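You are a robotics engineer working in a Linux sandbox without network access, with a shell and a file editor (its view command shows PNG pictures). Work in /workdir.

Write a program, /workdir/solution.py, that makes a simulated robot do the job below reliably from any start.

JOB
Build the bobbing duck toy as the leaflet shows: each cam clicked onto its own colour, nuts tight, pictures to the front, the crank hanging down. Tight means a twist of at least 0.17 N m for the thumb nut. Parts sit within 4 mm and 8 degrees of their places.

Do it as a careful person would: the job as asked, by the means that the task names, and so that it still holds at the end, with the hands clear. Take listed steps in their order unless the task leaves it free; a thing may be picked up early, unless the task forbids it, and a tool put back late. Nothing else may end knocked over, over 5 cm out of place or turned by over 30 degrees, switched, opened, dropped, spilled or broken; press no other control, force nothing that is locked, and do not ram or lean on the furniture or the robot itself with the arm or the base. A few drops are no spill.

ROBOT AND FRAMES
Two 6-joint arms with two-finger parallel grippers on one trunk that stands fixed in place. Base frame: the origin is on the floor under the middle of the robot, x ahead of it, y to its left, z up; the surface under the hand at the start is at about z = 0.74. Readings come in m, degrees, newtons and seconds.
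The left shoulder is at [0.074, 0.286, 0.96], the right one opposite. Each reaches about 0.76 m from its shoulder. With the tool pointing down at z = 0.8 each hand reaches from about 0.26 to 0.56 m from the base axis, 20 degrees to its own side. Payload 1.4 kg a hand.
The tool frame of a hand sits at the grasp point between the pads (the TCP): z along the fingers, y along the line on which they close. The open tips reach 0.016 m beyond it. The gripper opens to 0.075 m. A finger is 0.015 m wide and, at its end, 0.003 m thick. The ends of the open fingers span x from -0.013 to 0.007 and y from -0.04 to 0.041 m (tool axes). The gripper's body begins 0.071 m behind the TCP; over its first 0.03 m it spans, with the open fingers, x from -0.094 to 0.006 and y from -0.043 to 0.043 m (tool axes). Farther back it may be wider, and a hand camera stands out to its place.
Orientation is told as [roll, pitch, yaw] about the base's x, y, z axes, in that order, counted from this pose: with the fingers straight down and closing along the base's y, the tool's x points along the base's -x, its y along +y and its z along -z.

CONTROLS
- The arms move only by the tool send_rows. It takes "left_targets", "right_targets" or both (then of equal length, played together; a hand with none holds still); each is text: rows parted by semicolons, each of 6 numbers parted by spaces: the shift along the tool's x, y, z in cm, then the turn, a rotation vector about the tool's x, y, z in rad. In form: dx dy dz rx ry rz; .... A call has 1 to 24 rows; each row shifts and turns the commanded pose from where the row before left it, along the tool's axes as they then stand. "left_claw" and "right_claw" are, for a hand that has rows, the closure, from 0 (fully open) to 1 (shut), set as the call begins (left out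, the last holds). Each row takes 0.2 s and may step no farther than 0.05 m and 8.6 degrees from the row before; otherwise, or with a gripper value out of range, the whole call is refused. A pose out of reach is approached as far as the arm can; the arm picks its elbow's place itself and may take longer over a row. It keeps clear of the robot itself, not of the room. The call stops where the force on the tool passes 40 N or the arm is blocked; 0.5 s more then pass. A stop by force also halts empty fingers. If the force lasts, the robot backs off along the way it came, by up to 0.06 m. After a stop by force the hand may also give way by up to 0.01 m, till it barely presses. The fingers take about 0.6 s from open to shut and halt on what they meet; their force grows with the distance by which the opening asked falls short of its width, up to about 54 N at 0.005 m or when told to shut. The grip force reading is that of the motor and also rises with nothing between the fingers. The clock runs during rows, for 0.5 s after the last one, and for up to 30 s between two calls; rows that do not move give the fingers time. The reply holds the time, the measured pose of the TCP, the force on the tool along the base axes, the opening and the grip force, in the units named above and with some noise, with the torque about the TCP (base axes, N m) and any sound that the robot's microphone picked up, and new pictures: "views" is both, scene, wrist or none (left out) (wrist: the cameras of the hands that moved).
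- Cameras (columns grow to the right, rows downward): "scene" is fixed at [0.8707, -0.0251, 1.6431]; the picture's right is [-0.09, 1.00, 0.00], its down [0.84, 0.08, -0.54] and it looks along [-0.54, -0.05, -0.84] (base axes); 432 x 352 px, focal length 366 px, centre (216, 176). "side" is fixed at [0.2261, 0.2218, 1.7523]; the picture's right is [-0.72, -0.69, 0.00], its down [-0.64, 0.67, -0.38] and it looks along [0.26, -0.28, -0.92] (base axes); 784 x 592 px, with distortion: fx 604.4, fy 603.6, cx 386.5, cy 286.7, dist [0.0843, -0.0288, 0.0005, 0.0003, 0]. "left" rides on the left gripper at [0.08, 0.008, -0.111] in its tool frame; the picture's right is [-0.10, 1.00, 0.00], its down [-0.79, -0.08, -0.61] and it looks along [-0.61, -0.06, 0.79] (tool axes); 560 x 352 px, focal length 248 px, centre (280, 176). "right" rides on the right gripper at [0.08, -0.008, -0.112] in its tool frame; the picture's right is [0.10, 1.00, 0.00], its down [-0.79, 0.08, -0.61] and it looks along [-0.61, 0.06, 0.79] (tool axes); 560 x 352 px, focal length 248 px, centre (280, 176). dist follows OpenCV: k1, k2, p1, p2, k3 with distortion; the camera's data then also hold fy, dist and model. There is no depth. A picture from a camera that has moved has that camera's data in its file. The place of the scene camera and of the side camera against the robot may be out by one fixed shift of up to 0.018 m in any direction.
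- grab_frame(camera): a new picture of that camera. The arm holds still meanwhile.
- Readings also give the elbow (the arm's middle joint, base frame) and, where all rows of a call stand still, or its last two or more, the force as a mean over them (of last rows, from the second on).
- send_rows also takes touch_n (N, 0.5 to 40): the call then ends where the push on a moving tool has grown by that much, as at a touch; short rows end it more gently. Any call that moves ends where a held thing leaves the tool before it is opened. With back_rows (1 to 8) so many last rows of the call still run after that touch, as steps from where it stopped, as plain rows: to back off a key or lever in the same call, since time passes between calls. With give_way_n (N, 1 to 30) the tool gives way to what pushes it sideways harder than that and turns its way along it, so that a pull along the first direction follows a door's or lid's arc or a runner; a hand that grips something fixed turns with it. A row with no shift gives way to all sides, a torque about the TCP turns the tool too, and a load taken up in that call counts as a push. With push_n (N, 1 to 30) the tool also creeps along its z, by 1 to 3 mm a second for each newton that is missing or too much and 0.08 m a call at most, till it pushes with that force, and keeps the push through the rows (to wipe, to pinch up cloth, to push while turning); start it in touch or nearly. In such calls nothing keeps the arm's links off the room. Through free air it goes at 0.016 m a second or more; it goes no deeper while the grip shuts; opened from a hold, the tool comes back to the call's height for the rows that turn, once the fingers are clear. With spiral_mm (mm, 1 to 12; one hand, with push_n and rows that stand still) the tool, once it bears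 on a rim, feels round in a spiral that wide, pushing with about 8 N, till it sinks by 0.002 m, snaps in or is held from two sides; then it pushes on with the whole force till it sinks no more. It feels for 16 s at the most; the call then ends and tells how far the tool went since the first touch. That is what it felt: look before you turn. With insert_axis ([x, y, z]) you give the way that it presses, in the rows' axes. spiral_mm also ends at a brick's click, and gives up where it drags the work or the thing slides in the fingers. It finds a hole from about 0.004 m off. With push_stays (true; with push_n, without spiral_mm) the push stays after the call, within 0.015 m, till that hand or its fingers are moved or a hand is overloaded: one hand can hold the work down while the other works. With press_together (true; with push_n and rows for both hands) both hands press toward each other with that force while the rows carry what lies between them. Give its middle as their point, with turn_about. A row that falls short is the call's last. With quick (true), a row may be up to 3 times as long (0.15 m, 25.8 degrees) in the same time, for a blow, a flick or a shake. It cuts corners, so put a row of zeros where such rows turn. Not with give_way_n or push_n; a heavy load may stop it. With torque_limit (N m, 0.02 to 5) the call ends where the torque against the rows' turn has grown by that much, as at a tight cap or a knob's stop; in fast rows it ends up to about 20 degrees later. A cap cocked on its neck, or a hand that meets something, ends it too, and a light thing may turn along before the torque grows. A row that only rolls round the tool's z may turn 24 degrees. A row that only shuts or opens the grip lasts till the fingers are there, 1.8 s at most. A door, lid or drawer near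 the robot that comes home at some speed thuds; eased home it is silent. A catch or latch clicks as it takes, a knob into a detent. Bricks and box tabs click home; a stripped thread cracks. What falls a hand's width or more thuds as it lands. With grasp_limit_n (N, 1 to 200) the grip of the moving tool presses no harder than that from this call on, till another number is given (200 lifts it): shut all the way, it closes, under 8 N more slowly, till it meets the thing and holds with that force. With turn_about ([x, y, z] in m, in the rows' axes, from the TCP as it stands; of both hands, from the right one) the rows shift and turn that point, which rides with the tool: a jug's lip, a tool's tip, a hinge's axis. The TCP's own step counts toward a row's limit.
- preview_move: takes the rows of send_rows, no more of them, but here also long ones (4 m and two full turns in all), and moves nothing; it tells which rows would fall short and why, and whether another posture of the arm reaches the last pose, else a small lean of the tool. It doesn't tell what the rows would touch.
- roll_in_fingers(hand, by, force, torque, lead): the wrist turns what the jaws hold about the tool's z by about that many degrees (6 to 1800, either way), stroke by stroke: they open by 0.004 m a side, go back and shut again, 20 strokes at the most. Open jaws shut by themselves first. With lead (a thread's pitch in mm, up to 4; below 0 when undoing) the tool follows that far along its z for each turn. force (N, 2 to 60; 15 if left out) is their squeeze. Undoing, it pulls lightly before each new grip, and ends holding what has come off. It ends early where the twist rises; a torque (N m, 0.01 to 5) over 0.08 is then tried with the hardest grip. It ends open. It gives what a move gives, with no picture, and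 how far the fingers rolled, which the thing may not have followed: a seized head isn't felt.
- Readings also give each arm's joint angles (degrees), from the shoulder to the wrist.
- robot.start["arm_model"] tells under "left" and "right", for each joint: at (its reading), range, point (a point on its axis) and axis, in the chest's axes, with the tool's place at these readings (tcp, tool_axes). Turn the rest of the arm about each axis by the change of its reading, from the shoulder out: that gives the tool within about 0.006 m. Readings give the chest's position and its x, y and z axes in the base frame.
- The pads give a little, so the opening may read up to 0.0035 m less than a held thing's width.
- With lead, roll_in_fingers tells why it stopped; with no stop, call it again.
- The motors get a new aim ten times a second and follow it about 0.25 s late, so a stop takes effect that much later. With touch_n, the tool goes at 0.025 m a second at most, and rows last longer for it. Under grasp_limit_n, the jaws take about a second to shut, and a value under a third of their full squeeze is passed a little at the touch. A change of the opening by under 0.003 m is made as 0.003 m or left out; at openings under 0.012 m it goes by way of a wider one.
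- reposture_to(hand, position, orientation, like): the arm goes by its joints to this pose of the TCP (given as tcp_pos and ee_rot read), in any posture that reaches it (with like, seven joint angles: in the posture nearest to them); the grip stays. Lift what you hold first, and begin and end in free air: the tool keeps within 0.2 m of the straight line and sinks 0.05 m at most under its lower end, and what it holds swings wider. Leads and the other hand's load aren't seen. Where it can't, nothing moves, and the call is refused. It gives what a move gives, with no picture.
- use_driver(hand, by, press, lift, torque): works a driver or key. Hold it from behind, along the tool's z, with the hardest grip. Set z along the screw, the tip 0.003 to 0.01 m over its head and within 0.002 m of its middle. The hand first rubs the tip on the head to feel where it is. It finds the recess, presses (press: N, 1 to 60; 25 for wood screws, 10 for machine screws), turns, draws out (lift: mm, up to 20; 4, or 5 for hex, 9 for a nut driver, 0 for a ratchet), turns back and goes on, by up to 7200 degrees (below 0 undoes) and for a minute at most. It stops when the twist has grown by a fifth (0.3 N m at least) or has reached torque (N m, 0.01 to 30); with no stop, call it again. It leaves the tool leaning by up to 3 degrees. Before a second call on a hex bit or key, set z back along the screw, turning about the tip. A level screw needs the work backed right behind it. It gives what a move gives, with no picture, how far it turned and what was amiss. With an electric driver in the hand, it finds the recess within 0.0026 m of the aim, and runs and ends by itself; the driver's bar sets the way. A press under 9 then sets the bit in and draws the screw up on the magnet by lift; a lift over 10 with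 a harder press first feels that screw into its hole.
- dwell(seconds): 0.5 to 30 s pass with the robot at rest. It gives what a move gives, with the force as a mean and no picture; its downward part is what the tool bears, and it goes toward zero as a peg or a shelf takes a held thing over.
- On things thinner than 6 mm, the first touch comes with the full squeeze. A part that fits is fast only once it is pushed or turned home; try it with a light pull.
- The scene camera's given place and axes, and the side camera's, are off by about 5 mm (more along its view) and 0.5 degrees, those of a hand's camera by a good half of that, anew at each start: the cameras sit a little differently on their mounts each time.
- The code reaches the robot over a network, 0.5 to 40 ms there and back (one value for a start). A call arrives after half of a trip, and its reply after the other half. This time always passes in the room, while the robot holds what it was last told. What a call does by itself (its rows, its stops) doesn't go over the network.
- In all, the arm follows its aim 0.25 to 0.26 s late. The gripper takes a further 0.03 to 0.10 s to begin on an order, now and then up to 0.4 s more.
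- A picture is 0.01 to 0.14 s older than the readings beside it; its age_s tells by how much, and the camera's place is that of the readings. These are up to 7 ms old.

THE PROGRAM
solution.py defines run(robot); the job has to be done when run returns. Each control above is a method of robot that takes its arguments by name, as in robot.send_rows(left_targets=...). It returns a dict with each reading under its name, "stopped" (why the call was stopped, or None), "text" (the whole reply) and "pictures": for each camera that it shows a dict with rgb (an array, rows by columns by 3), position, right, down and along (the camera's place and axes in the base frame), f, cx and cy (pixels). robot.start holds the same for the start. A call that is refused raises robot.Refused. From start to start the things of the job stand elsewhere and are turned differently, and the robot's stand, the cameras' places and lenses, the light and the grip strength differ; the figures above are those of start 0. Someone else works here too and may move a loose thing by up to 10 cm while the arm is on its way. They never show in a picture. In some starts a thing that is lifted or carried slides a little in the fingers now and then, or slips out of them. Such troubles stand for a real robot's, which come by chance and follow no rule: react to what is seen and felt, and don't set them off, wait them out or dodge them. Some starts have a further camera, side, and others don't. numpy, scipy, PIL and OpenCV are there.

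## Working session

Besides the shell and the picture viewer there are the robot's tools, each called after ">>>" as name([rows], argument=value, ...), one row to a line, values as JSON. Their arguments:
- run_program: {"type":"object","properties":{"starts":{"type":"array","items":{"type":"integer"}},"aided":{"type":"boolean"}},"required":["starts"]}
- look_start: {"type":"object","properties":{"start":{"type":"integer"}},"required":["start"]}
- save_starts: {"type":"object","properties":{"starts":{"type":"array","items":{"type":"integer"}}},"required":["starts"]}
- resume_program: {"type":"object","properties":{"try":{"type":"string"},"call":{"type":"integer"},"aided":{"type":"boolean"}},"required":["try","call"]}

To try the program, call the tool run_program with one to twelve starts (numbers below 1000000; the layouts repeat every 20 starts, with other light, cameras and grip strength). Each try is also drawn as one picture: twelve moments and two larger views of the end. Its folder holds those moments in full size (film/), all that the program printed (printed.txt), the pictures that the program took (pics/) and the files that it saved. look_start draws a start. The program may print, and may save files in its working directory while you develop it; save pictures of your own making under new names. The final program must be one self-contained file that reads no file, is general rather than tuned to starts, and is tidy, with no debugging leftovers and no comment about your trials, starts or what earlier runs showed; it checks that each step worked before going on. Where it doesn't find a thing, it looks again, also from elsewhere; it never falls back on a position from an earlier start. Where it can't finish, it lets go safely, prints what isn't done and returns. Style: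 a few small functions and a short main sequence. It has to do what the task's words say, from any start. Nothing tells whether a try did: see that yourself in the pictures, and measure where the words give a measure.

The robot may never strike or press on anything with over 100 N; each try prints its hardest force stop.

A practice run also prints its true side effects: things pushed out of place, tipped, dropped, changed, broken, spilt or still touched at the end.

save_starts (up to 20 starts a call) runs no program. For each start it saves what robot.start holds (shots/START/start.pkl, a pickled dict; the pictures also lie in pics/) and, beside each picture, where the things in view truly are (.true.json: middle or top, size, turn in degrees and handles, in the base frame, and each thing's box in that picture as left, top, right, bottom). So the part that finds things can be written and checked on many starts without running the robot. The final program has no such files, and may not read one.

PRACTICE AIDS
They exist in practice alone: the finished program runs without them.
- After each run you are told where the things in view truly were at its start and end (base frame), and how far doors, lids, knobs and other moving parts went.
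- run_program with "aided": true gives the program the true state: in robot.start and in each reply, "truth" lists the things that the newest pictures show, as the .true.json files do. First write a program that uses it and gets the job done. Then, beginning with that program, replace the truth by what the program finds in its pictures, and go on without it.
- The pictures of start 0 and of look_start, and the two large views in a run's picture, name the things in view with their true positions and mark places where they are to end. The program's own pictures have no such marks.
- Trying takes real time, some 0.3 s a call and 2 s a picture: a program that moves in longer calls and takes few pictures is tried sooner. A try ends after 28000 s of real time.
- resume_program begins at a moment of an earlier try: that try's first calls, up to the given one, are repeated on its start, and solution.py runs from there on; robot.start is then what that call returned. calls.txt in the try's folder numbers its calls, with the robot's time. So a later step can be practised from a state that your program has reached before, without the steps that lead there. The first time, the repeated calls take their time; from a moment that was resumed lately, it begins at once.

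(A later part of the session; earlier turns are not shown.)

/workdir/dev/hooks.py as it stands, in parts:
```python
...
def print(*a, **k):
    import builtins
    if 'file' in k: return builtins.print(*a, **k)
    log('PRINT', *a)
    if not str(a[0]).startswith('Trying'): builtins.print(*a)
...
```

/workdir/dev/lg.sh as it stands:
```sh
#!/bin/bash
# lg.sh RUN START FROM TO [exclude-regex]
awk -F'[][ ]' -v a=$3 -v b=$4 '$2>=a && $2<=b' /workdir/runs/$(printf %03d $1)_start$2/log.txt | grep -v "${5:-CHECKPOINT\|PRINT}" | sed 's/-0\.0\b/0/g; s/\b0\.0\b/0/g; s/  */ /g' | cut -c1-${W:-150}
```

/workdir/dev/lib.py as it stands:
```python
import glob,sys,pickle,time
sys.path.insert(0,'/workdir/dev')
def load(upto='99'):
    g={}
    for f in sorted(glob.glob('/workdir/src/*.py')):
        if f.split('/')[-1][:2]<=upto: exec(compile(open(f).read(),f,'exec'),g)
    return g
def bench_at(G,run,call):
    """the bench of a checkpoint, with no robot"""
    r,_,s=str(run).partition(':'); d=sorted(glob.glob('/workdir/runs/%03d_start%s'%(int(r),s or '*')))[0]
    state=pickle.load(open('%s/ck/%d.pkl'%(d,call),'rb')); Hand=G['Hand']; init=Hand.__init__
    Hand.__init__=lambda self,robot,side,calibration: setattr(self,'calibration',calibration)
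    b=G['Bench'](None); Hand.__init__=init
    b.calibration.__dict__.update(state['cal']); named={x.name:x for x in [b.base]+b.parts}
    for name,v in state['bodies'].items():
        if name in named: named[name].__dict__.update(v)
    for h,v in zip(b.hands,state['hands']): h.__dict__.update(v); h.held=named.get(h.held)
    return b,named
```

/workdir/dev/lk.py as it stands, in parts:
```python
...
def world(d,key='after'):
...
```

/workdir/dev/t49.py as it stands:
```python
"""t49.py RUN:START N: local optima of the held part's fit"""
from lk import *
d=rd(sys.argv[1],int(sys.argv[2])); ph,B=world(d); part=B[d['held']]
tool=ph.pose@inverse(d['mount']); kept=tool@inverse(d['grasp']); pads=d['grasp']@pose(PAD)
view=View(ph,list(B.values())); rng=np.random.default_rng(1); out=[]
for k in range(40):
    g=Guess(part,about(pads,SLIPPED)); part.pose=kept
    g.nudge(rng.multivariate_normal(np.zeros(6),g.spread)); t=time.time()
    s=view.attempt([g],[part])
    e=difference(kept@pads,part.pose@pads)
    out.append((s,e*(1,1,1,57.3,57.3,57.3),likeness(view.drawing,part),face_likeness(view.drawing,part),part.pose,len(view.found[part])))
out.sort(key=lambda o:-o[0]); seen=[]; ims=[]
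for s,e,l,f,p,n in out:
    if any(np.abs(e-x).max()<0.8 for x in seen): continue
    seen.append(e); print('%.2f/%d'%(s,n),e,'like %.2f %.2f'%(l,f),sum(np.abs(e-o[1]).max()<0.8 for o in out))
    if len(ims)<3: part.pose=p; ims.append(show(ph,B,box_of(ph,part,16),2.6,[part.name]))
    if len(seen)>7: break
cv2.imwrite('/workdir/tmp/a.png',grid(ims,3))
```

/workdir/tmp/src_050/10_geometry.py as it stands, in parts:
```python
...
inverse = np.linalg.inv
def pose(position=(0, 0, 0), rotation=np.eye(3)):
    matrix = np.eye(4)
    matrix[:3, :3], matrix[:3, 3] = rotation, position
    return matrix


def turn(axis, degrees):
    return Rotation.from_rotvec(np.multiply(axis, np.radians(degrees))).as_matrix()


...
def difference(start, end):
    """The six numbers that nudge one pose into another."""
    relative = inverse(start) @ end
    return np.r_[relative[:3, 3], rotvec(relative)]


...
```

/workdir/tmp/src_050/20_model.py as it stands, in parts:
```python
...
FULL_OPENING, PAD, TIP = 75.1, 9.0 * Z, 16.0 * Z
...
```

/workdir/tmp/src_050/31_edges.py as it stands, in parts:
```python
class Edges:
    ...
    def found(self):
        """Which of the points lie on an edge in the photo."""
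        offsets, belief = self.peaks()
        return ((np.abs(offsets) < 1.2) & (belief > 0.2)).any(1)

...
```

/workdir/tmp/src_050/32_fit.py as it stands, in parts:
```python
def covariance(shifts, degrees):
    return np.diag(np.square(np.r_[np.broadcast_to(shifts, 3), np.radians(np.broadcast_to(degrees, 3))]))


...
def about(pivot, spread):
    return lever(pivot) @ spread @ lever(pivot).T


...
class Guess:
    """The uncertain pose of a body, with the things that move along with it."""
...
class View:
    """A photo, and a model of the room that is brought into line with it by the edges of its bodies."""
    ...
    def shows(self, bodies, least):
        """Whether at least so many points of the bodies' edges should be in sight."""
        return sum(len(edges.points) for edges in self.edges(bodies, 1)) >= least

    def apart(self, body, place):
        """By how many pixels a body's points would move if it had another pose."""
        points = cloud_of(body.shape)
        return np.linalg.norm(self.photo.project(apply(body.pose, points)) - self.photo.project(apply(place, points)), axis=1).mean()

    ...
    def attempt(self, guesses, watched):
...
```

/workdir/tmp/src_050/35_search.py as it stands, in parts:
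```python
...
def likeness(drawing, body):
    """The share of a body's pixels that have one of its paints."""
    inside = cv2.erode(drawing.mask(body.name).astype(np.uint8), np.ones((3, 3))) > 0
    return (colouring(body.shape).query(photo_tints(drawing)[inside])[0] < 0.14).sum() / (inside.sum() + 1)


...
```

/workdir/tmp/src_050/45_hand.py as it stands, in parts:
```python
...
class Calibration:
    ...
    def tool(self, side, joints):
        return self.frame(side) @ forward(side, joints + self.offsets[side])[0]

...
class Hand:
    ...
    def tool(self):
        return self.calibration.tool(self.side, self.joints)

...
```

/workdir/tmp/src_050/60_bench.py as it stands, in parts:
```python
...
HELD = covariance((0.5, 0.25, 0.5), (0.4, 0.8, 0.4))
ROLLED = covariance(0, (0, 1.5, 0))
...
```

```bash
cd /workdir && dev/lg.sh 50 117 700 790 | head -50
```

```text
[701 1267] slide_in [0. 0.] from (0.3 0.1 14.7 | -0.1 0.1 0)
[704 1271] press 4 ((0, 0, 0),) (0.4 0.8 -0.8 | 0.3 -0.2 0.2) -> (-0.3 -0.2 -1.2 | -0.1 0.1 0.2) [-3.0, -1.4, 1.6]
[704 1271] slide_in -> True (-0.3 -0.2 -1.2 | -0.1 0.1 0.2)
[709 1278] LOOK 121 r (0 -0.2 0.1 | 0 0 0) 0.94/466 0.99/124 1.00/61 
[709 1278] fit green cam's duck ok 0.78/81 (2.0 0.6 0.1 | -0.7 2.8 0.5) s2
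[709 1278] fit green cam's duck NO 0.82/74 (0 0 0 | 0 0 0) s0
[709 1278] DONE green cam's duck (-0.7 0.6 0 | 0 -0.1 0.2)
[711 1284] LOOK 122 r (1.2 1.0 0.5 | 0 -0.1 0.3) 0.94/800 0.85/150 1.00/73 
[711 1284] search blue cam's duck (-33.4 -283.1 0 | 0 -0.2 77.4) 3.5s
[711 1284] take blue cam's duck right w17 lean 30 leeway 13
[714 1295] LOOK 123 r (1.6 -0.5 -1.7 | 0.3 -0.3 -0.1) 0.94/951 1.00/44 1.00/145 
[714 1295] fit blue cam's duck ok 0.75/82 (0.4 -0.4 0 | 0 0 -0.3) s0
[714 1295] fit blue cam's duck NO 0.85/80 (0 0 0 | 0 0 0) s0
[717 1298] LOOK 124 r (0.4 -0.1 -0.3 | 0 0 0) 0.97/900 1.00/16 1.00/94 
[717 1298] fit blue cam's duck ok 0.77/106 (0 0.1 0 | 0 0 0.1) s0
[717 1298] fit blue cam's duck NO 0.84/101 (0 0 0 | 0 0 0) s0
[720 1303] take -> width 16.1/16.1 grasp off (-0.1 0 -2.5 | 0 0.1 0)
[720 1303] put blue cam's duck -> blue cam's rod (0 0 65.5 | 0 0 0)
[722 1309] LOOK 125 r (-1.3 -1.7 -0.5 | -0.1 0.4 -0.2) 0.84/745 0.98/53 1.00/74 base(0.1 0.8 0 | 0 0 0) 
[722 1309] fit blue cam's duck ok 0.66/72 (-0.1 -0.4 0 | 0.1 -0.1 0.1) s1
[722 1309] fit blue cam's rod NO 0.00/0 (0 0 0 | 0 0 0) s0
[725 1312] LOOK 126 r (0 -0.4 0.4 | 0.1 0 0) 0.88/750 1.00/62 1.00/74 
[725 1312] fit blue cam's duck ok 0.64/72 (0 -0.3 0 | 0.1 0 0.1) s1
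[725 1312] fit blue cam's rod NO 0.00/0 (0 0 0 | 0 0 0) s0
[726 1313] slide_in [0. 0.] from (-0.2 -0.4 14.9 | 0 0.2 0.3)
[728 1316] press 2 () (1.3 1.2 9.7 | 0.4 -0.5 0.4) -> (2.1 1.6 9.4 | 0.6 -0.5 0.2) [-3.1, -1.4, 4.3]
[728 1316] slide_in -> False (2.1 1.6 9.4 | 0.6 -0.5 0.2)
[730 1318] LOOK 127 r (-0.1 -0.4 -0.3 | 0 0 0) 0.87/755 1.00/64 1.00/75 
[730 1318] fit blue cam's duck ok 0.66/71 (0 -0.5 -0.1 | 0 0 0) s1
[730 1318] fit blue cam's rod NO 0.00/0 (0 0 0 | 0 0 0) s0
[731 1319] slide_in [0. 0.] from (-0.7 0.2 14.3 | 0 0.1 0.1)
[733 1322] press 2 () (0.2 1.6 9.5 | 0.4 0 0.3) -> (0.9 2.4 9.4 | 0.7 -0.3 0.4) [-1.9, -1.0, 5.1]
[733 1322] slide_in -> False (0.9 2.4 9.4 | 0.7 -0.3 0.4)
[735 1324] LOOK 128 r (-0.2 0.1 0.2 | 0.1 0 0) 0.87/757 0.94/62 1.00/73 
[735 1324] fit blue cam's duck NO 0.58/61 (0 0 0 | 0 0 0) s0
[735 1324] fit blue cam's duck ok 0.81/72 (0.1 -3.9 2.4 | -7.9 -0.4 0) s2
[735 1324] TROUBLE the blue cam's duck has slid in the fingers
[735 1324] put blue cam's duck -> blue cam's rod (0 0 65.5 | 0 0 0)
[737 1327] LOOK 129 r (-0.1 0.3 0 | 0 0 0.1) 0.89/756 0.98/65 0.96/80 
[737 1327] fit blue cam's duck ok 0.90/73 (-0.1 0.1 0.2 | 0 -0.1 0.1) s1
[737 1327] fit blue cam's rod NO 0.00/0 (0 0 0 | 0 0 0) s0
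[739 1329] LOOK 130 r (0.4 -0.3 0.1 | 0 0 -0.1) 0.89/765 0.96/69 0.96/77 
[739 1329] fit blue cam's duck ok 0.87/72 (0 0.1 0.1 | 0 0 0) s0
[739 1329] fit blue cam's rod NO 0.00/0 (0 0 0 | 0 0 0) s0
[740 1330] slide_in [0. 0.] from (0 -0.5 15.0 | -0.1 0.1 0.2)
[742 1333] press 2 () (0.4 2.5 13.5 | 1.1 -0.2 0.5) -> (0.9 3.4 13.4 | 1.4 -0.2 0.2) [-0.4, -1.3, 5.7]
[742 1333] slide_in -> False (0.9 3.4 13.4 | 1.4 -0.2 0.2)
[744 1335] LOOK 131 r (-0.5 0.1 -0.6 | 0 0.1 0) 0.87/771 1.00/81 0.97/75 
[744 1335] fit blue cam's duck ok 0.78/60 (0 0.1 0.2 | -0.1 -0.1 0) s0
[744 1335] fit blue cam's rod NO 0.00/0 (0 0 0 | 0 0 0) s0
```

```bash
cd /workdir && dev/lg.sh 50 117 744 1500 | grep -v "LOOK\|slide_in -> F\|slide_in \[" | awk 'NR%7==0 || /TROUBLE|DONE|True/' | cut -c1-130 | head -44; python3 dev/lk.py 50:117 126,130,150 200 60 360 220 2.6
```

```text
[758 1349] fit blue cam's duck ok 0.83/61 (0 0.1 0.2 | -0.1 -0.1 0) s1
[774 1364] fit blue cam's rod NO 0.00/0 (0 0 0 | 0 0 0) s0
[793 1384] press 2 () (-0.4 4.6 13.4 | 0.9 -0.2 0.2) -> (0.2 4.7 13.4 | 1.0 -0.2 0.1) [-1.4, -2.6, 5.7]
[805 1397] fit blue cam's duck ok 0.81/62 (-0.1 0.1 0.1 | -0.1 -0.1 0) s1
[816 1409] fit blue cam's rod NO 0.00/0 (0 0 0 | 0 0 0) s0
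[844 1435] press 2 () (-1.3 6.2 13.5 | 1.0 0.4 0.3) -> (-0.8 6.7 13.2 | 1.2 0.2 0.3) [-1.5, -2.1, 5.0]
[857 1449] fit blue cam's duck ok 0.88/62 (-0.1 0.1 0.2 | -0.1 -0.1 0.1) s1
[857 1449] TROUBLE the blue cam's duck does not go in
[861 1455] fit blue cam's rod NO 0.00/0 (0 0 0 | 0 0 0) s0
[884 1477] press 2 () (-0.3 0 12.3 | 0.6 0.4 0.4) -> (0.5 0.9 11.9 | 1.1 -0.1 0.2) [-0.6, -1.1, 4.8]
[898 1492] fit blue cam's duck ok 0.79/63 (-0.1 0.1 0.2 | -0.1 -0.1 0) s1
[916 1509] fit blue cam's rod NO 0.00/0 (0 0 0 | 0 0 0) s0
[935 1528] press 2 () (1.2 0.9 12.1 | 0.8 0.2 0.3) -> (1.6 1.3 12.1 | 1.0 0.1 0.2) [0.8, -1.6, 6.2]
[949 1543] fit blue cam's duck ok 0.87/64 (-0.1 0.1 0.2 | 0 -0.1 0.1) s1
[961 1556] fit blue cam's rod NO 0.00/0 (0 0 0 | 0 0 0) s0
[975 1572] press 2 () (-2.0 2.1 12.8 | 1.0 0.1 0.3) -> (-1.1 2.7 12.6 | 1.3 -0.1 0.1) [0.8, -1.2, 5.3]
[977 1574] TROUBLE the blue cam's duck does not go in
[981 1579] fit blue cam's duck ok 0.87/66 (-0.1 0.1 0.2 | 0 -0.1 0) s1
[998 1596] fit blue cam's rod NO 0.00/0 (0 0 0 | 0 0 0) s0
[1018 1616] press 2 () (0.2 1.3 12.7 | 0.7 0.2 0.2) -> (1.3 1.9 12.7 | 0.9 -0.1 0.2) [0.2, -1.0, 4.5]
[1030 1629] fit blue cam's duck ok 0.88/61 (0 0.1 0.2 | 0 -0.1 0) s1
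[1045 1644] fit blue cam's rod NO 0.00/0 (0 0 0 | 0 0 0) s0
[1071 1669] press 2 () (-0.8 0 12.1 | 0.5 0.1 0.3) -> (-0.2 0.8 12.2 | 0.9 -0.3 0.4) [0.7, -0.8, 5.7]
[1088 1686] fit blue cam's duck ok 0.85/73 (-0.1 0 0.1 | -0.1 -0.1 0) s0
[1104 1701] fit blue cam's rod NO 0.00/0 (0 0 0 | 0 0 0) s0
[1109 1707] TROUBLE the blue cam's duck does not go in
[1111 1710] fit blue cam's rod NO 0.00/0 (0 0 0 | 0 0 0) s0
[1128 1727] fit blue cam's duck ok 0.84/63 (0 0.1 0.2 | -0.1 -0.1 0) s1
[1148 1745] fit blue cam's rod NO 0.00/0 (0 0 0 | 0 0 0) s0
[1166 1764] press 2 () (-0.6 -0.3 12.2 | 1.0 0.5 0.1) -> (-0.1 0.1 11.8 | 1.2 0.2 0.2) [-2.1, -2.0, 4.0]
[1183 1781] fit blue cam's duck ok 0.84/62 (-0.1 0 0.2 | 0 -0.1 0.1) s1
[1203 1800] fit blue cam's rod NO 0.00/0 (0 0 0 | 0 0 0) s0
[1231 1826] press 2 () (-0.2 -3.2 11.8 | 0.4 0.4 0.1) -> (0.5 -2.1 12.0 | 0.9 0.1 0.1) [-0.6, -1.5, 6.1]
[1253 1846] fit blue cam's duck ok 0.84/63 (0 0.1 0.2 | -0.1 -0.1 0) s1
[1258 1852] TROUBLE the blue cam's duck does not go in
[1260 1855] fit blue cam's duck ok 0.86/73 (-0.1 0.2 0.3 | 0.1 -0.1 0.1) s1
[1280 1874] press 2 () (-0.7 2.1 12.3 | 1.0 0.1 0.3) -> (0 2.5 12.4 | 1.1 0 0.1) [0.4, -1.3, 5.5]
[1301 1894] fit blue cam's duck ok 0.82/60 (-0.1 0 0.2 | -0.1 -0.1 0) s1
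[1311 1905] fit blue cam's rod NO 0.00/0 (0 0 0 | 0 0 0) s0
[1335 1928] press 2 () (-0.6 1.9 12.5 | 0.9 0.4 0.3) -> (0.2 2.6 12.5 | 1.2 0 0.3) [0.6, -1.2, 5.6]
[1348 1943] fit blue cam's duck ok 0.81/62 (-0.1 0.1 0.2 | -0.1 -0.1 0) s1
[1361 1956] fit blue cam's rod NO 0.00/0 (0 0 0 | 0 0 0) s0
[1382 1978] press 2 () (1.7 2.7 12.7 | 1.3 0.1 0.3) -> (2.4 2.8 12.8 | 1.4 0.3 -0.1) [2.2, -2.0, 4.8]
[1389 1985] TROUBLE the blue cam's duck does not go in
```

View /workdir/tmp/a.png

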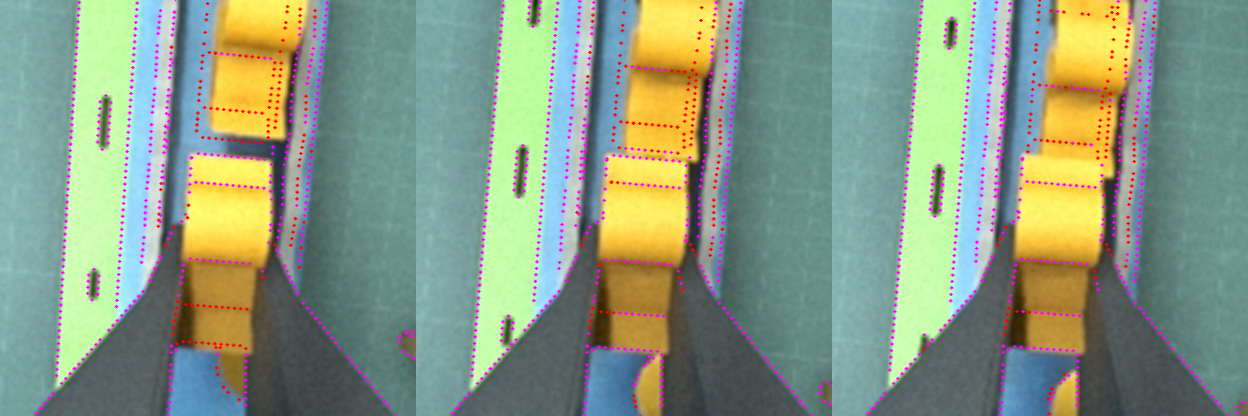

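```bash
cd /workdir && dev/lg.sh 50 117 1389 1600 | grep -n "TROUBLE\|True\|DONE\|take\|put" | cut -c1-140; dev/lg.sh 50 117 1500 1560 | grep -v LOOK | cut -c1-130 | tail -32;  cd dev; python3 t49.py 50:117 130
```

```text
4:[1389 1985] TROUBLE the blue cam's duck does not go in
5:[1389 1985] put blue cam's duck -> blue cam's rod (0 0 65.5 | 0 0 0)
114:[1534 2129] TROUBLE the blue cam's duck does not go in
115:[1534 2129] put blue cam's duck -> blue cam's rod (0 0 65.5 | 0 0 0)
145:[1568 2166] slide_in -> True (2.3 2.0 1.4 | 0.6 -0.7 0.1)
148:[1573 2172] DONE blue cam's duck (-0.5 0.6 0 | 0 -0.1 0.2)
149:[1573 2172] take right bulrush left w4 lean 5 leeway 29
154:[1585 2196] take -> width 3.1/3.1 grasp off (0.7 0 0.3 | 0 0.1 0)
155:[1585 2196] put right bulrush -> base (-48.7 -72.0 24.0 | 0 -3.0 0)
[1518 2113] fit blue cam's rod NO 0.00/0 (0 0 0 | 0 0 0) s0
[1524 2118] slide_in [2. 0.] from (1.1 -0.2 14.6 | 0.1 0.5 0)
[1526 2120] press 2 () (1.4 1.1 12.3 | 0.7 0.3 0.1) -> (2.1 1.9 12.7 | 1.1 0 0.1) [0.1, -1.0, 5.2]
[1526 2120] slide_in -> False (2.1 1.9 12.7 | 1.1 0 0.1)
[1528 2122] fit blue cam's duck ok 0.80/61 (-0.1 0 0.2 | 0 -0.1 0) s1
[1528 2122] fit blue cam's rod NO 0.00/0 (0 0 0 | 0 0 0) s0
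[1530 2124] slide_in [-2. -0.] from (-2.5 -0.1 15.2 | 0.2 0.3 0.1)
[1532 2127] press 2 () (-2.1 1.6 12.8 | 0.8 0.4 0.2) -> (-1.3 2.1 12.5 | 1.0 0 0.2) [1.1, -0.4, 6.4]
[1532 2127] slide_in -> False (-1.3 2.1 12.5 | 1.0 0 0.2)
[1534 2129] fit blue cam's duck ok 0.87/63 (-0.1 0.1 0.2 | 0 -0.1 0.1) s1
[1534 2129] fit blue cam's rod NO 0.00/0 (0 0 0 | 0 0 0) s0
[1534 2129] TROUBLE the blue cam's duck does not go in
[1534 2129] put blue cam's duck -> blue cam's rod (0 0 65.5 | 0 0 0)
[1536 2132] fit blue cam's duck ok 0.80/64 (-0.1 0.1 0.1 | 0 -0.1 0) s1
[1536 2132] fit blue cam's rod NO 0.00/0 (0 0 0 | 0 0 0) s0
[1538 2134] fit blue cam's duck ok 0.88/69 (0 0.1 0.1 | 0 -0.1 0) s0
[1538 2134] fit blue cam's rod NO 0.00/0 (0 0 0 | 0 0 0) s0
[1544 2139] slide_in [0. 0.] from (-1.9 0.1 15.3 | 0.3 0.9 0.4)
[1546 2142] press 2 () (-0.8 1.1 12.5 | 0.5 0.7 0.3) -> (-0.4 2.5 12.4 | 1.3 0.3 0.2) [0.2, -2.1, 4.9]
[1546 2142] slide_in -> False (-0.4 2.5 12.4 | 1.3 0.3 0.2)
[1548 2144] fit blue cam's duck ok 0.87/62 (-0.1 0 0.2 | 0 -0.1 0.1) s1
[1548 2144] fit blue cam's rod NO 0.00/0 (0 0 0 | 0 0 0) s0
[1549 2145] slide_in [0. 0.] from (-0.1 0.8 15.0 | 0.3 0.2 -0.2)
[1551 2148] press 2 () (0.2 2.0 12.7 | 1.2 -0.2 0.3) -> (0.4 2.3 12.6 | 1.2 -0.2 0.3) [-1.3, -2.2, 3.8]
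[1551 2148] slide_in -> False (0.4 2.3 12.6 | 1.2 -0.2 0.3)
[1553 2150] fit blue cam's duck ok 0.84/62 (0 0 0.2 | 0 -0.1 0) s0
[1553 2150] fit blue cam's rod NO 0.00/0 (0 0 0 | 0 0 0) s0
[1555 2152] slide_in [ 0. -1.3] from (-0.3 -0.6 14.6 | 0.2 0.4 -0.2)
[1557 2154] press 2 () (-0.1 0.5 12.0 | 0.6 -0.3 0.5) -> (0.8 1.2 12.4 | 0.9 -0.3 0.3) [-0.6, -1.0, 4.3]
[1557 2154] slide_in -> False (0.8 1.2 12.4 | 0.9 -0.3 0.3)
[1559 2156] fit blue cam's duck ok 0.85/62 (-0.1 0 0.2 | 0 -0.1 0) s1
[1559 2156] fit blue cam's rod NO 0.00/0 (0 0 0 | 0 0 0) s0
0.87/72 [ 0.33 -0.05 -0.51 -0.15 -0.28 -0.05] like 1.00 0.95 17
0.87/72 [ 0.27 -0.03 -0.59 -0.14 -1.12 -0.07] like 1.00 0.95 25
0.86/61 [ 0.49 -0.09 -0.47 -0.15  1.01 -0.03] like 1.00 0.95 11
0.86/64 [ 0.56 -0.06 -0.41 -0.19  1.82 -0.1 ] like 1.00 0.95 12
```

```bash
cd /workdir && grep -n "take right nut\|take left nut\|DONE.*nut" runs/050_start114/log.txt | cut -c1-100; dev/lg.sh 50 114 1040 1175 | grep -v "slide_in -> F\|LOOK\|fit pond" | cut -c1-130 | head -64
```

```text
674:[867 1141] take left nut right w25 lean 0 leeway 12
720:[938 1231] DONE left nut (-2.1 1.6 3.7 | -0.8 0.4 91.5)
748:[1072 1478] take right nut right w25 lean 0 leeway 20
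824:[1165 1586] DONE right nut (-1.3 0.3 6.1 | 0.1 -1.1 -151.2)
[1048 1444] stroke l False turned 2100.0 w 23.5 0.05 0.07 0.00 0.07 0.06 0.05 0.05 0.07 0.05 -0.01 0.04 0.07 0.07 0.08
[1066 1465] stroke l True turned 2230.0 w 23.1 0.10 0.05 0.04 0.06 0.06 0.16 0.22 0.27 0.28 0.31 0.33 0.38
[1072 1478] search right nut (-115.2 -307.1 0 | 0 0 19.5) 1.4s
[1072 1478] take right nut right w25 lean 0 leeway 20
[1075 1488] fit right nut ok 0.93/64 (0 0.1 0 | 0 0 -0.4) s0
[1077 1491] fit right nut ok 0.84/74 (0.1 0 0 | 0 0 -0.6) s0
[1081 1496] take -> width 23.8/23.8 grasp off (-0.2 0 0.2 | 0 0 0)
[1081 1496] put right nut -> base (16.0 -80.0 110.0 | 0 0 -150.0)
[1083 1501] fit right nut ok 0.87/50 (0.4 0.3 0.1 | -0.2 0.2 0) s1
[1085 1503] fit right nut ok 0.91/50 (0.4 0.2 0.2 | -0.2 0.3 0) s1
[1085 1503] slide_in [0. 0.] from (0.5 -0.1 10.7 | -0.1 -0.1 0.2)
[1087 1506] press 2 () (0.1 0 8.8 | -0.1 -0.1 0.2) -> (0.1 -0.1 8.8 | -0.1 0.2 0.2) [1.1, 1.0, 6.4]
[1089 1508] fit right nut ok 0.91/50 (0.4 0.2 0.2 | -0.2 0.2 0) s1
[1089 1508] slide_in [0. 0.] from (0.1 -0.1 11.7 | -0.1 0.1 0.3)
[1091 1511] press 2 () (-1.2 0.3 8.5 | 0.1 0.2 0) -> (-1.0 0.3 8.3 | 0.1 0.2 0) [-1.0, -0.9, 4.7]
[1093 1513] fit right nut ok 0.91/50 (0.4 0.2 0.2 | -0.2 0.2 0) s1
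[1094 1514] slide_in [0.9 0.9] from (-1.8 -0.4 10.6 | -0.1 0.1 -0.3)
[1096 1516] press 2 () (-3.4 -0.3 8.5 | 0.3 0.5 0.1) -> (-3.3 -0.2 8.6 | 0.3 0.5 0.1) [-0.1, -0.3, 5.6]
[1098 1518] fit right nut ok 0.91/51 (0.4 0.2 0.2 | -0.2 0.3 0) s1
[1101 1520] slide_in [-0.9 -0.9] from (0.7 0.3 9.9 | 0 0 -0.1)
[1103 1523] press 2 () (-0.1 -0.2 8.6 | 0 0.1 0) -> (0.2 -0.2 8.5 | 0 0.1 0) [-1.8, -1.0, 4.9]
[1105 1525] fit right nut ok 0.91/51 (0.4 0.2 0.2 | -0.2 0.2 0) s1
[1108 1528] slide_in [-0.6 0.6] from (0.7 -0.4 10.0 | 0.1 -0.1 0.1)
[1110 1530] press 2 () (-0.8 -0.6 8.2 | 0 0.1 0) -> (-0.7 -0.5 8.4 | 0.1 0.1 0) [1.1, 0.9, 5.1]
[1112 1532] fit right nut ok 0.91/51 (0.4 0.2 0.2 | -0.2 0.3 0) s1
[1114 1534] slide_in [ 0.6 -0.6] from (-0.4 1.1 10.7 | -0.1 0 -0.1)
[1116 1536] press 2 () (-1.1 0 8.6 | -0.1 0.2 -0.1) -> (-1.1 0.3 8.7 | 0 0.3 -0.2) [0.8, -0.9, 4.3]
[1118 1538] fit right nut ok 0.91/51 (0.4 0.2 0.2 | -0.2 0.3 0) s1
[1120 1540] slide_in [1.8 1.8] from (-2.6 -0.2 11.3 | 0 0.1 0)
[1122 1543] press 2 () (-1.9 -0.6 8.4 | 0 0 -0.1) -> (-2.0 -0.6 8.4 | 0 0.2 -0.1) [1.1, -0.2, 5.9]
[1124 1544] fit right nut ok 0.91/50 (0.4 0.2 0.2 | -0.2 0.3 0) s1
[1128 1548] slide_in [-1.8 -1.8] from (2.7 0.4 9.2 | 0 -0.1 -0.1)
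[1130 1550] press 2 () (1.8 0.6 8.5 | 0.1 0 -0.1) -> (2.0 0.7 8.5 | 0.1 0 -0.1) [-0.8, 0.5, 5.6]
[1132 1552] fit right nut ok 0.91/51 (0.4 0.2 0.2 | -0.2 0.2 0) s1
[1134 1554] slide_in [0. 0.] from (-0.1 0.1 10.8 | 0.2 0 0)
[1136 1556] press 2 () (-0.5 0 8.5 | 0.2 0.1 0) -> (-0.3 -0.2 8.5 | 0.1 0.1 0) [-0.1, -1.0, 5.2]
[1138 1558] fit right nut ok 0.91/51 (0.4 0.2 0.2 | -0.2 0.3 0) s1
[1142 1561] slide_in [-0. 1.8] from (-1.0 -2.0 10.4 | 0.1 0 -0.1)
[1144 1564] press 2 () (-1.4 -1.7 8.2 | 0.1 0 0) -> (-1.2 -1.8 8.1 | 0.1 0.1 0) [-0.4, 0.8, 4.6]
[1146 1566] fit right nut ok 0.89/50 (0.4 0.2 0.2 | -0.3 0.3 0) s1
[1147 1567] slide_in [ 0. -1.8] from (1.3 2.0 9.4 | -0.1 0 -0.1)
[1149 1569] press 2 () (1.5 1.3 8.4 | 0 0.1 0) -> (1.5 1.4 8.4 | 0 0 0) [0.6, 0, 5.6]
[1151 1571] fit right nut ok 0.91/50 (0.4 0.3 0.1 | -0.2 0.2 0) s1
[1152 1572] slide_in [1.8 0. ] from (-1.2 1.3 11.8 | 0 -0.2 0)
[1154 1575] press 2 () (-0.8 0.7 8.3 | 0 -0.1 -0.1) -> (-0.8 0.7 8.2 | 0 0.5 -0.1) [2.8, 1.8, 7.2]
[1156 1577] fit right nut ok 0.91/51 (0.4 0.2 0.2 | -0.2 0.3 0) s1
[1159 1579] slide_in [-1.8 -0. ] from (1.8 -0.5 9.9 | 0.3 -0.1 0)
[1161 1582] press 4 ((0, 0, 0),) (1.1 -1.1 0.5 | 0 0.2 0) -> (1.2 -0.9 -0.8 | 0 0.2 0) [-2.6, -0.7, 1.4]
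[1161 1582] slide_in -> True (1.2 -0.9 -0.8 | 0 0.2 0)
[1165 1586] fit right nut ok 0.93/65 (0.1 0.4 0.4 | -0.8 0 -1.2) s1
[1165 1586] DONE right nut (-1.3 0.3 6.1 | 0.1 -1.1 -151.2)
[1175 1608] stroke r False turned 210.0 w 23.8 0.07 0.08 0.08
```

```bash
cd /workdir && cat > dev/t50.py <<'EOF'
"""t50.py RUNS part-of-2: slip hypotheses on recorded looks with a held part"""
from lk import *
SLIPS=[pose(s*Z,turn(Y,a)) for s in (-3,0,3,6,9,12) for a in (0,-8,8)]
MID=covariance((1.5,0.25,1),(0.4,3,0.4))
out=[]
dirs=[d for r in sys.argv[1].split(',') for d in sorted(glob.glob('/workdir/runs/%03d_start*'%int(r)))][int(sys.argv[2])::2]
for rdr in dirs:
    count={}
    for f in sorted(glob.glob(rdr+'/look/*.pkl')):
        d=pickle.load(open(f,'rb'))
        if not d['held']: continue
        key=(d['held'],d['grasp'].tobytes()); count[key]=count.get(key,0)+1
        if count[key]>3: continue
        ph,B=world(d)
        if d['held'] not in B: continue
        part=B[d['held']]; tool=ph.pose@inverse(d['mount']); kept=tool@inverse(d['grasp']); pads=d['grasp']@pose(PAD)
        part.pose=kept; view=View(ph,list(B.values()))
        if not view.shows([part],15): continue
        g=Guess(part,about(pads,HELD)+ROLLED*(part.kind in ('cam','shaft','deck'))); s0=view.attempt([g],[part]); n0=view.found[part]; first=part.pose
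        res=[]
        if s0<0.85:
            for slip in SLIPS:
                part.pose=kept@pads@slip@inverse(pads); g=Guess(part,about(pads,MID)); s=view.attempt([g],[part])
                res.append((s,difference(kept@pads,part.pose@pads)*(1,1,1,57.3,57.3,57.3),view.apart(part,kept),view.found[part].sum(),len(view.found[part]),likeness(view.drawing,part)))
        out.append((rdr.split('/')[-1],d['n'],d['call'],part.name,s0,n0.sum(),len(n0),res))
pickle.dump(out,open('/workdir/tmp/t50_%s.pkl'%sys.argv[2],'wb'))
EOF
cd dev; export OMP_NUM_THREADS=1 OPENBLAS_NUM_THREADS=1; time (python3 t50.py 45,50 0 & python3 t50.py 45,50 1; wait)
cat > t51.py <<'EOF'
import pickle,numpy as np
np.set_printoptions(precision=1,suppress=True,linewidth=200)
R=sum((pickle.load(open('/workdir/tmp/t50_%d.pkl'%i,'rb')) for i in (0,1)),[]); R.sort(key=lambda r:r[:2])
print(len(R),'looks; low',sum(r[4]<0.85 for r in R),sum(r[4]<0.8 for r in R),sum(r[4]<0.7 for r in R),sum(r[4]<0.6 for r in R))
for run,n,call,name,s0,h0,n0,res in R:
    far=[r for r in res if r[2]>2.5]
    if far:
        b=max(far,key=lambda r:r[0])
        if b[0]>s0+0.05: print(run,n,call,name,'%.2f %d/%d -> %.2f %d/%d'%(s0,h0,n0,b[0],b[3],b[4]),b[1][[0,2,4]],'px %.1f like %.2f'%(b[2],b[5]))
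EOF
python3 t51.py
```

```text
826 looks; low 352 191 65 18
045_start100 92 621 red cam's rod 0.75 51/63 -> 0.81 52/59 [-1.6  2.3  9.7] px 5.2 like 0.96
045_start100 103 679 blue cam's rod 0.82 56/63 -> 0.92 61/61 [-2.   2.5  9.3] px 4.7 like 0.95
045_start100 108 706 red cam's duck 0.69 50/67 -> 0.76 38/45 [-0.9  9.1 11.6] px 7.6 like 0.92
045_start100 132 828 card frog 0.74 32/38 -> 0.80 35/39 [ 1.4 -2.6 -7.3] px 3.4 like 0.99
045_start100 133 830 card frog 0.76 31/36 -> 0.82 40/44 [-0.8 -0.3  7.3] px 2.7 like 0.96
045_start101 101 681 green cam's rod 0.84 65/72 -> 0.93 75/76 [-1.5 -3.   2.6] px 3.0 like 0.98
045_start101 102 683 green cam's rod 0.79 58/68 -> 0.93 71/71 [-2.3  2.3  7.5] px 2.6 like 1.00
045_start101 106 710 blue cam's rod 0.84 59/65 -> 0.90 62/64 [-2.7 -3.9  2.7] px 5.2 like 0.98
045_start101 107 713 blue cam's rod 0.81 56/64 -> 0.90 66/68 [-1.9  2.4  8.7] px 4.1 like 0.99
045_start101 150 967 card frog 0.78 32/36 -> 0.83 40/43 [-2.   2.7  6.6] px 2.6 like 0.97
045_start102 104 731 red cam's rod 0.85 66/73 -> 0.90 66/68 [-2.3 -3.4  2.6] px 4.5 like 1.00
045_start102 105 733 red cam's rod 0.84 63/70 -> 0.92 67/68 [-0.3  0.3  7.4] px 3.7 like 0.98
045_start102 110 763 green cam's rod 0.71 44/57 -> 0.83 54/60 [-1.7 -3.4  6.2] px 3.4 like 0.95
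045_start102 115 792 blue cam's rod 0.69 44/59 -> 0.78 54/64 [-3.1 -4.1  6.4] px 4.5 like 0.97
045_start102 131 879 blue cam's duck 0.63 42/62 -> 0.72 31/38 [-0.4  8.8 12.8] px 7.7 like 0.96
045_start102 164 1159 card frog 0.74 31/37 -> 0.79 34/38 [-0.6 -0.1  6.9] px 2.7 like 0.98
045_start103 94 618 navy wave 0.83 83/95 -> 0.89 85/91 [-0.3  5.9 -0.9] px 3.8 like 0.98
045_start103 95 620 navy wave 0.80 85/101 -> 0.91 78/81 [-0.8  8.8 -0.6] px 5.2 like 0.98
045_start103 110 708 blue cam's rod 0.81 59/68 -> 0.86 63/68 [-2.2 -3.8  4.5] px 3.7 like 0.97
045_start103 120 764 green cam's duck 0.59 36/56 -> 0.92 57/57 [-1.1 -2.6 -1.5] px 3.9 like 0.96
045_start104 110 701 blue cam's rod 0.82 49/55 -> 0.89 57/59 [-4.2 -3.8  7.9] px 5.2 like 0.94
045_start104 140 855 card frog 0.78 38/44 -> 0.83 38/41 [-0.9  2.4 -6.2] px 2.7 like 0.97
045_start104 141 857 card frog 0.77 36/42 -> 0.83 39/42 [ 0.4 -0.  -6.7] px 3.0 like 0.97
045_start104 142 865 card frog 0.69 31/40 -> 0.74 35/42 [-0.2  2.6  9. ] px 5.2 like 0.96
045_start105 102 625 blue cam's rod 0.80 48/55 -> 0.90 57/58 [ 1.3 -2.   7.8] px 5.2 like 0.94
045_start105 118 711 blue cam's duck 0.61 38/57 -> 0.69 43/57 [ 3.1 -1.6  7.5] px 4.0 like 0.78
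045_start105 119 713 blue cam's duck 0.63 39/57 -> 0.87 52/55 [1.8 0.3 7.2] px 3.8 like 0.77
045_start105 123 733 blue cam's duck 0.34 21/56 -> 0.69 34/44 [ -0.2  -2.8 -17.1] px 6.4 like 0.99
045_start105 130 763 blue cam's duck 0.69 38/50 -> 0.88 49/51 [-0.5  2.8  8.5] px 3.6 like 0.76
045_start105 131 765 blue cam's duck 0.71 39/50 -> 0.88 49/51 [-0.7  3.   8.4] px 3.6 like 0.96
045_start105 135 787 blue cam's duck 0.45 27/55 -> 0.63 26/36 [1.6 9.7 6.2] px 10.9 like 0.31
045_start105 142 817 blue cam's duck 0.71 39/50 -> 0.88 49/51 [-1.1  4.8  9. ] px 4.3 like 0.94
045_start105 143 819 blue cam's duck 0.69 38/50 -> 0.88 50/52 [-0.2  3.   8.8] px 4.0 like 0.89
045_start106 103 684 red cam's rod 0.74 51/64 -> 0.80 49/56 [-0.3 -2.8 -1.5] px 3.5 like 1.00
045_start106 104 687 red cam's rod 0.68 45/61 -> 0.75 50/62 [-1.9 -0.2  7.2] px 3.7 like 0.94
045_start106 114 742 blue cam's rod 0.80 59/69 -> 0.88 57/60 [-2.7  2.3  9.4] px 4.9 like 0.95
045_start106 145 910 card frog 0.64 30/42 -> 0.71 34/43 [-1.1  8.5  0.5] px 5.5 like 0.97
045_start108 100 624 red cam's rod 0.79 49/57 -> 0.90 55/56 [-3.9 -4.   9.8] px 5.2 like 0.95
045_start108 105 652 green cam's rod 0.82 50/56 -> 0.91 59/60 [-0.1 -2.3  8.4] px 4.5 like 0.98
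045_start108 141 839 card frog 0.67 30/40 -> 0.73 36/44 [-0.1 -2.6  7.1] px 2.7 like 0.98
045_start109 21 116 crank shaft 0.48 101/203 -> 0.94 204/211 [-0.4 -1.8  9.7] px 12.7 like 0.97
045_start109 95 632 red cam's rod 0.81 50/57 -> 0.89 54/56 [-2.9 -3.9  9.9] px 5.0 like 0.99
045_start109 96 640 red cam's rod 0.82 55/62 -> 0.90 61/63 [-3.1 -3.5  9.9] px 4.9 like 0.95
045_start109 118 764 green cam's duck 0.56 32/52 -> 0.69 27/34 [-1.4  5.3  5.6] px 3.6 like 0.85
050_start110 102 663 navy wave 0.72 56/73 -> 0.90 60/62 [-1.9 -2.9 -0.2] px 5.6 like 0.94
050_start110 103 665 navy wave 0.65 51/74 -> 0.88 58/61 [-1.2  2.7  3.1] px 3.3 like 0.94
050_start110 107 689 red cam's rod 0.82 61/69 -> 0.88 61/64 [-3.2 -4.2 -3.8] px 9.2 like 1.00
050_start110 108 692 red cam's rod 0.80 52/60 -> 0.90 64/66 [-1.6 -3.   8.7] px 3.7 like 0.97
050_start110 112 717 green cam's rod 0.84 58/64 -> 0.92 58/58 [  1.   -2.3 -11.4] px 6.6 like 1.00
050_start110 113 720 green cam's rod 0.80 56/65 -> 0.91 63/64 [ 1.4 -2.4 -8.4] px 4.4 like 1.00
050_start110 118 748 blue cam's rod 0.80 66/77 -> 0.91 69/71 [-2.1 -2.9  8.6] px 3.8 like 0.96
050_start110 132 813 green cam's duck 0.67 50/70 -> 0.77 49/59 [0.  3.5 6.3] px 2.7 like 0.99
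050_start110 133 816 green cam's duck 0.68 51/70 -> 0.77 49/59 [0.  3.6 6.4] px 2.8 like 1.00
050_start110 154 921 card frog 0.76 34/40 -> 0.82 40/44 [ 0.3  0.2 -8.3] px 3.4 like 0.99
050_start111 102 609 red cam's rod 0.65 45/64 -> 0.82 51/57 [-3.   2.2  9.6] px 4.1 like 0.97
050_start111 112 661 blue cam's rod 0.79 50/58 -> 0.88 65/69 [-3.1 -4.1  5.2] px 4.8 like 0.96
050_start113 96 589 red cam's rod 0.84 61/68 -> 0.93 68/68 [-0.5  0.2  7.3] px 3.8 like 0.98
050_start113 100 613 green cam's rod 0.76 52/63 -> 0.87 58/62 [-3.1 -4.1  2.3] px 6.1 like 0.95
050_start113 101 615 green cam's rod 0.83 58/65 -> 0.90 62/64 [-2.5 -4.1  4. ] px 4.5 like 0.99
050_start113 102 623 green cam's rod 0.77 54/65 -> 0.92 68/69 [-2.1 -3.6  7.9] px 4.2 like 0.97
050_start113 109 663 blue cam's rod 0.78 49/58 -> 0.88 53/55 [-1.1 -3.3 -0.1] px 4.1 like 0.99
050_start114 16 81 left cheek 0.52 77/143 -> 0.73 104/138 [ 0.3  3.5 -0.5] px 2.9 like 1.00
050_start114 17 83 left cheek 0.62 95/148 -> 0.74 109/142 [ 1.4  8.6 -3.7] px 6.7 like 1.00
050_start114 18 85 left cheek 0.62 95/148 -> 0.72 99/132 [ 1.5  8.6 -3.3] px 7.0 like 1.00
050_start114 19 95 left cheek 0.60 91/146 -> 0.73 98/129 [ 1.5  8.7 -3.5] px 6.9 like 1.00
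050_start114 57 547 left cheek 0.56 92/159 -> 0.74 114/149 [ 3.1  5.4 -8.1] px 6.2 like 1.00
050_start114 58 550 left cheek 0.66 106/156 -> 0.78 120/148 [ 2.9  5.5 -8. ] px 6.2 like 1.00
050_start114 59 556 left cheek 0.66 109/161 -> 0.77 118/148 [ 3.   5.5 -8.1] px 6.2 like 1.00
050_start114 188 1393 green cam's rod 0.84 57/63 -> 0.92 61/61 [-3.2 -3.6  8.8] px 4.7 like 0.95
050_start114 197 1444 blue cam's rod 0.82 51/57 -> 0.92 54/54 [-1.4 -0.3 -6.1] px 5.3 like 1.00
050_start115 106 659 red cam's rod 0.81 58/67 -> 0.93 62/62 [-0.5  0.1  6.4] px 2.8 like 0.99
050_start115 115 717 blue cam's rod 0.83 59/66 -> 0.91 62/63 [-1.1 -0.5 -1.8] px 2.8 like 1.00
050_start115 116 719 blue cam's rod 0.82 56/63 -> 0.90 60/62 [-0.2 -3.2 -8.1] px 7.0 like 1.00
050_start115 133 804 blue cam's duck 0.57 31/49 -> 0.71 30/37 [-0.2  6.2  8.6] px 5.7 like 0.90
050_start115 149 897 card frog 0.70 31/39 -> 0.81 39/43 [-0.  -2.6  7.1] px 2.7 like 0.97
050_start115 150 900 card frog 0.72 31/38 -> 0.80 37/41 [ 0.  -2.9 -0.5] px 2.6 like 1.00
050_start117 95 568 red cam's rod 0.68 48/66 -> 0.75 47/58 [-3.1 -3.8  9.1] px 4.7 like 0.96
050_start117 100 593 green cam's rod 0.65 42/60 -> 0.84 56/62 [-3.4 -3.7 11.4] px 5.4 like 0.93
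050_start117 110 648 red cam's duck 0.54 31/52 -> 0.73 36/44 [-1.7  9.6 10.5] px 7.1 like 0.93
050_start117 111 651 red cam's duck 0.60 34/52 -> 0.67 33/44 [-0.9  6.4  7.8] px 5.1 like 0.94
050_start117 112 659 red cam's duck 0.60 34/52 -> 0.73 32/39 [-1.   6.6  8. ] px 5.3 like 0.96
050_start117 119 695 green cam's duck 0.62 35/51 -> 0.69 27/34 [-2.7  7.7  7.8] px 4.3 like 0.88
050_start117 125 722 blue cam's duck 0.66 51/72 -> 0.81 56/64 [-0.5 -2.2 -5.6] px 2.6 like 1.00
050_start117 126 725 blue cam's duck 0.64 49/72 -> 0.80 55/64 [ 0.3 -3.7 -6.5] px 3.0 like 1.00
050_start117 127 730 blue cam's duck 0.66 50/71 -> 0.81 54/62 [-0.  -3.6 -7. ] px 3.2 like 1.00
050_start118 104 657 red cam's rod 0.82 68/78 -> 0.94 75/75 [-1.5 -4.   0.3] px 5.2 like 1.00
050_start118 109 688 green cam's rod 0.72 48/62 -> 0.91 59/60 [-3.8 -3.9 10.3] px 5.7 like 0.96
real	9m34.232s
user	16m28.299s
sys	0m3.694s
```

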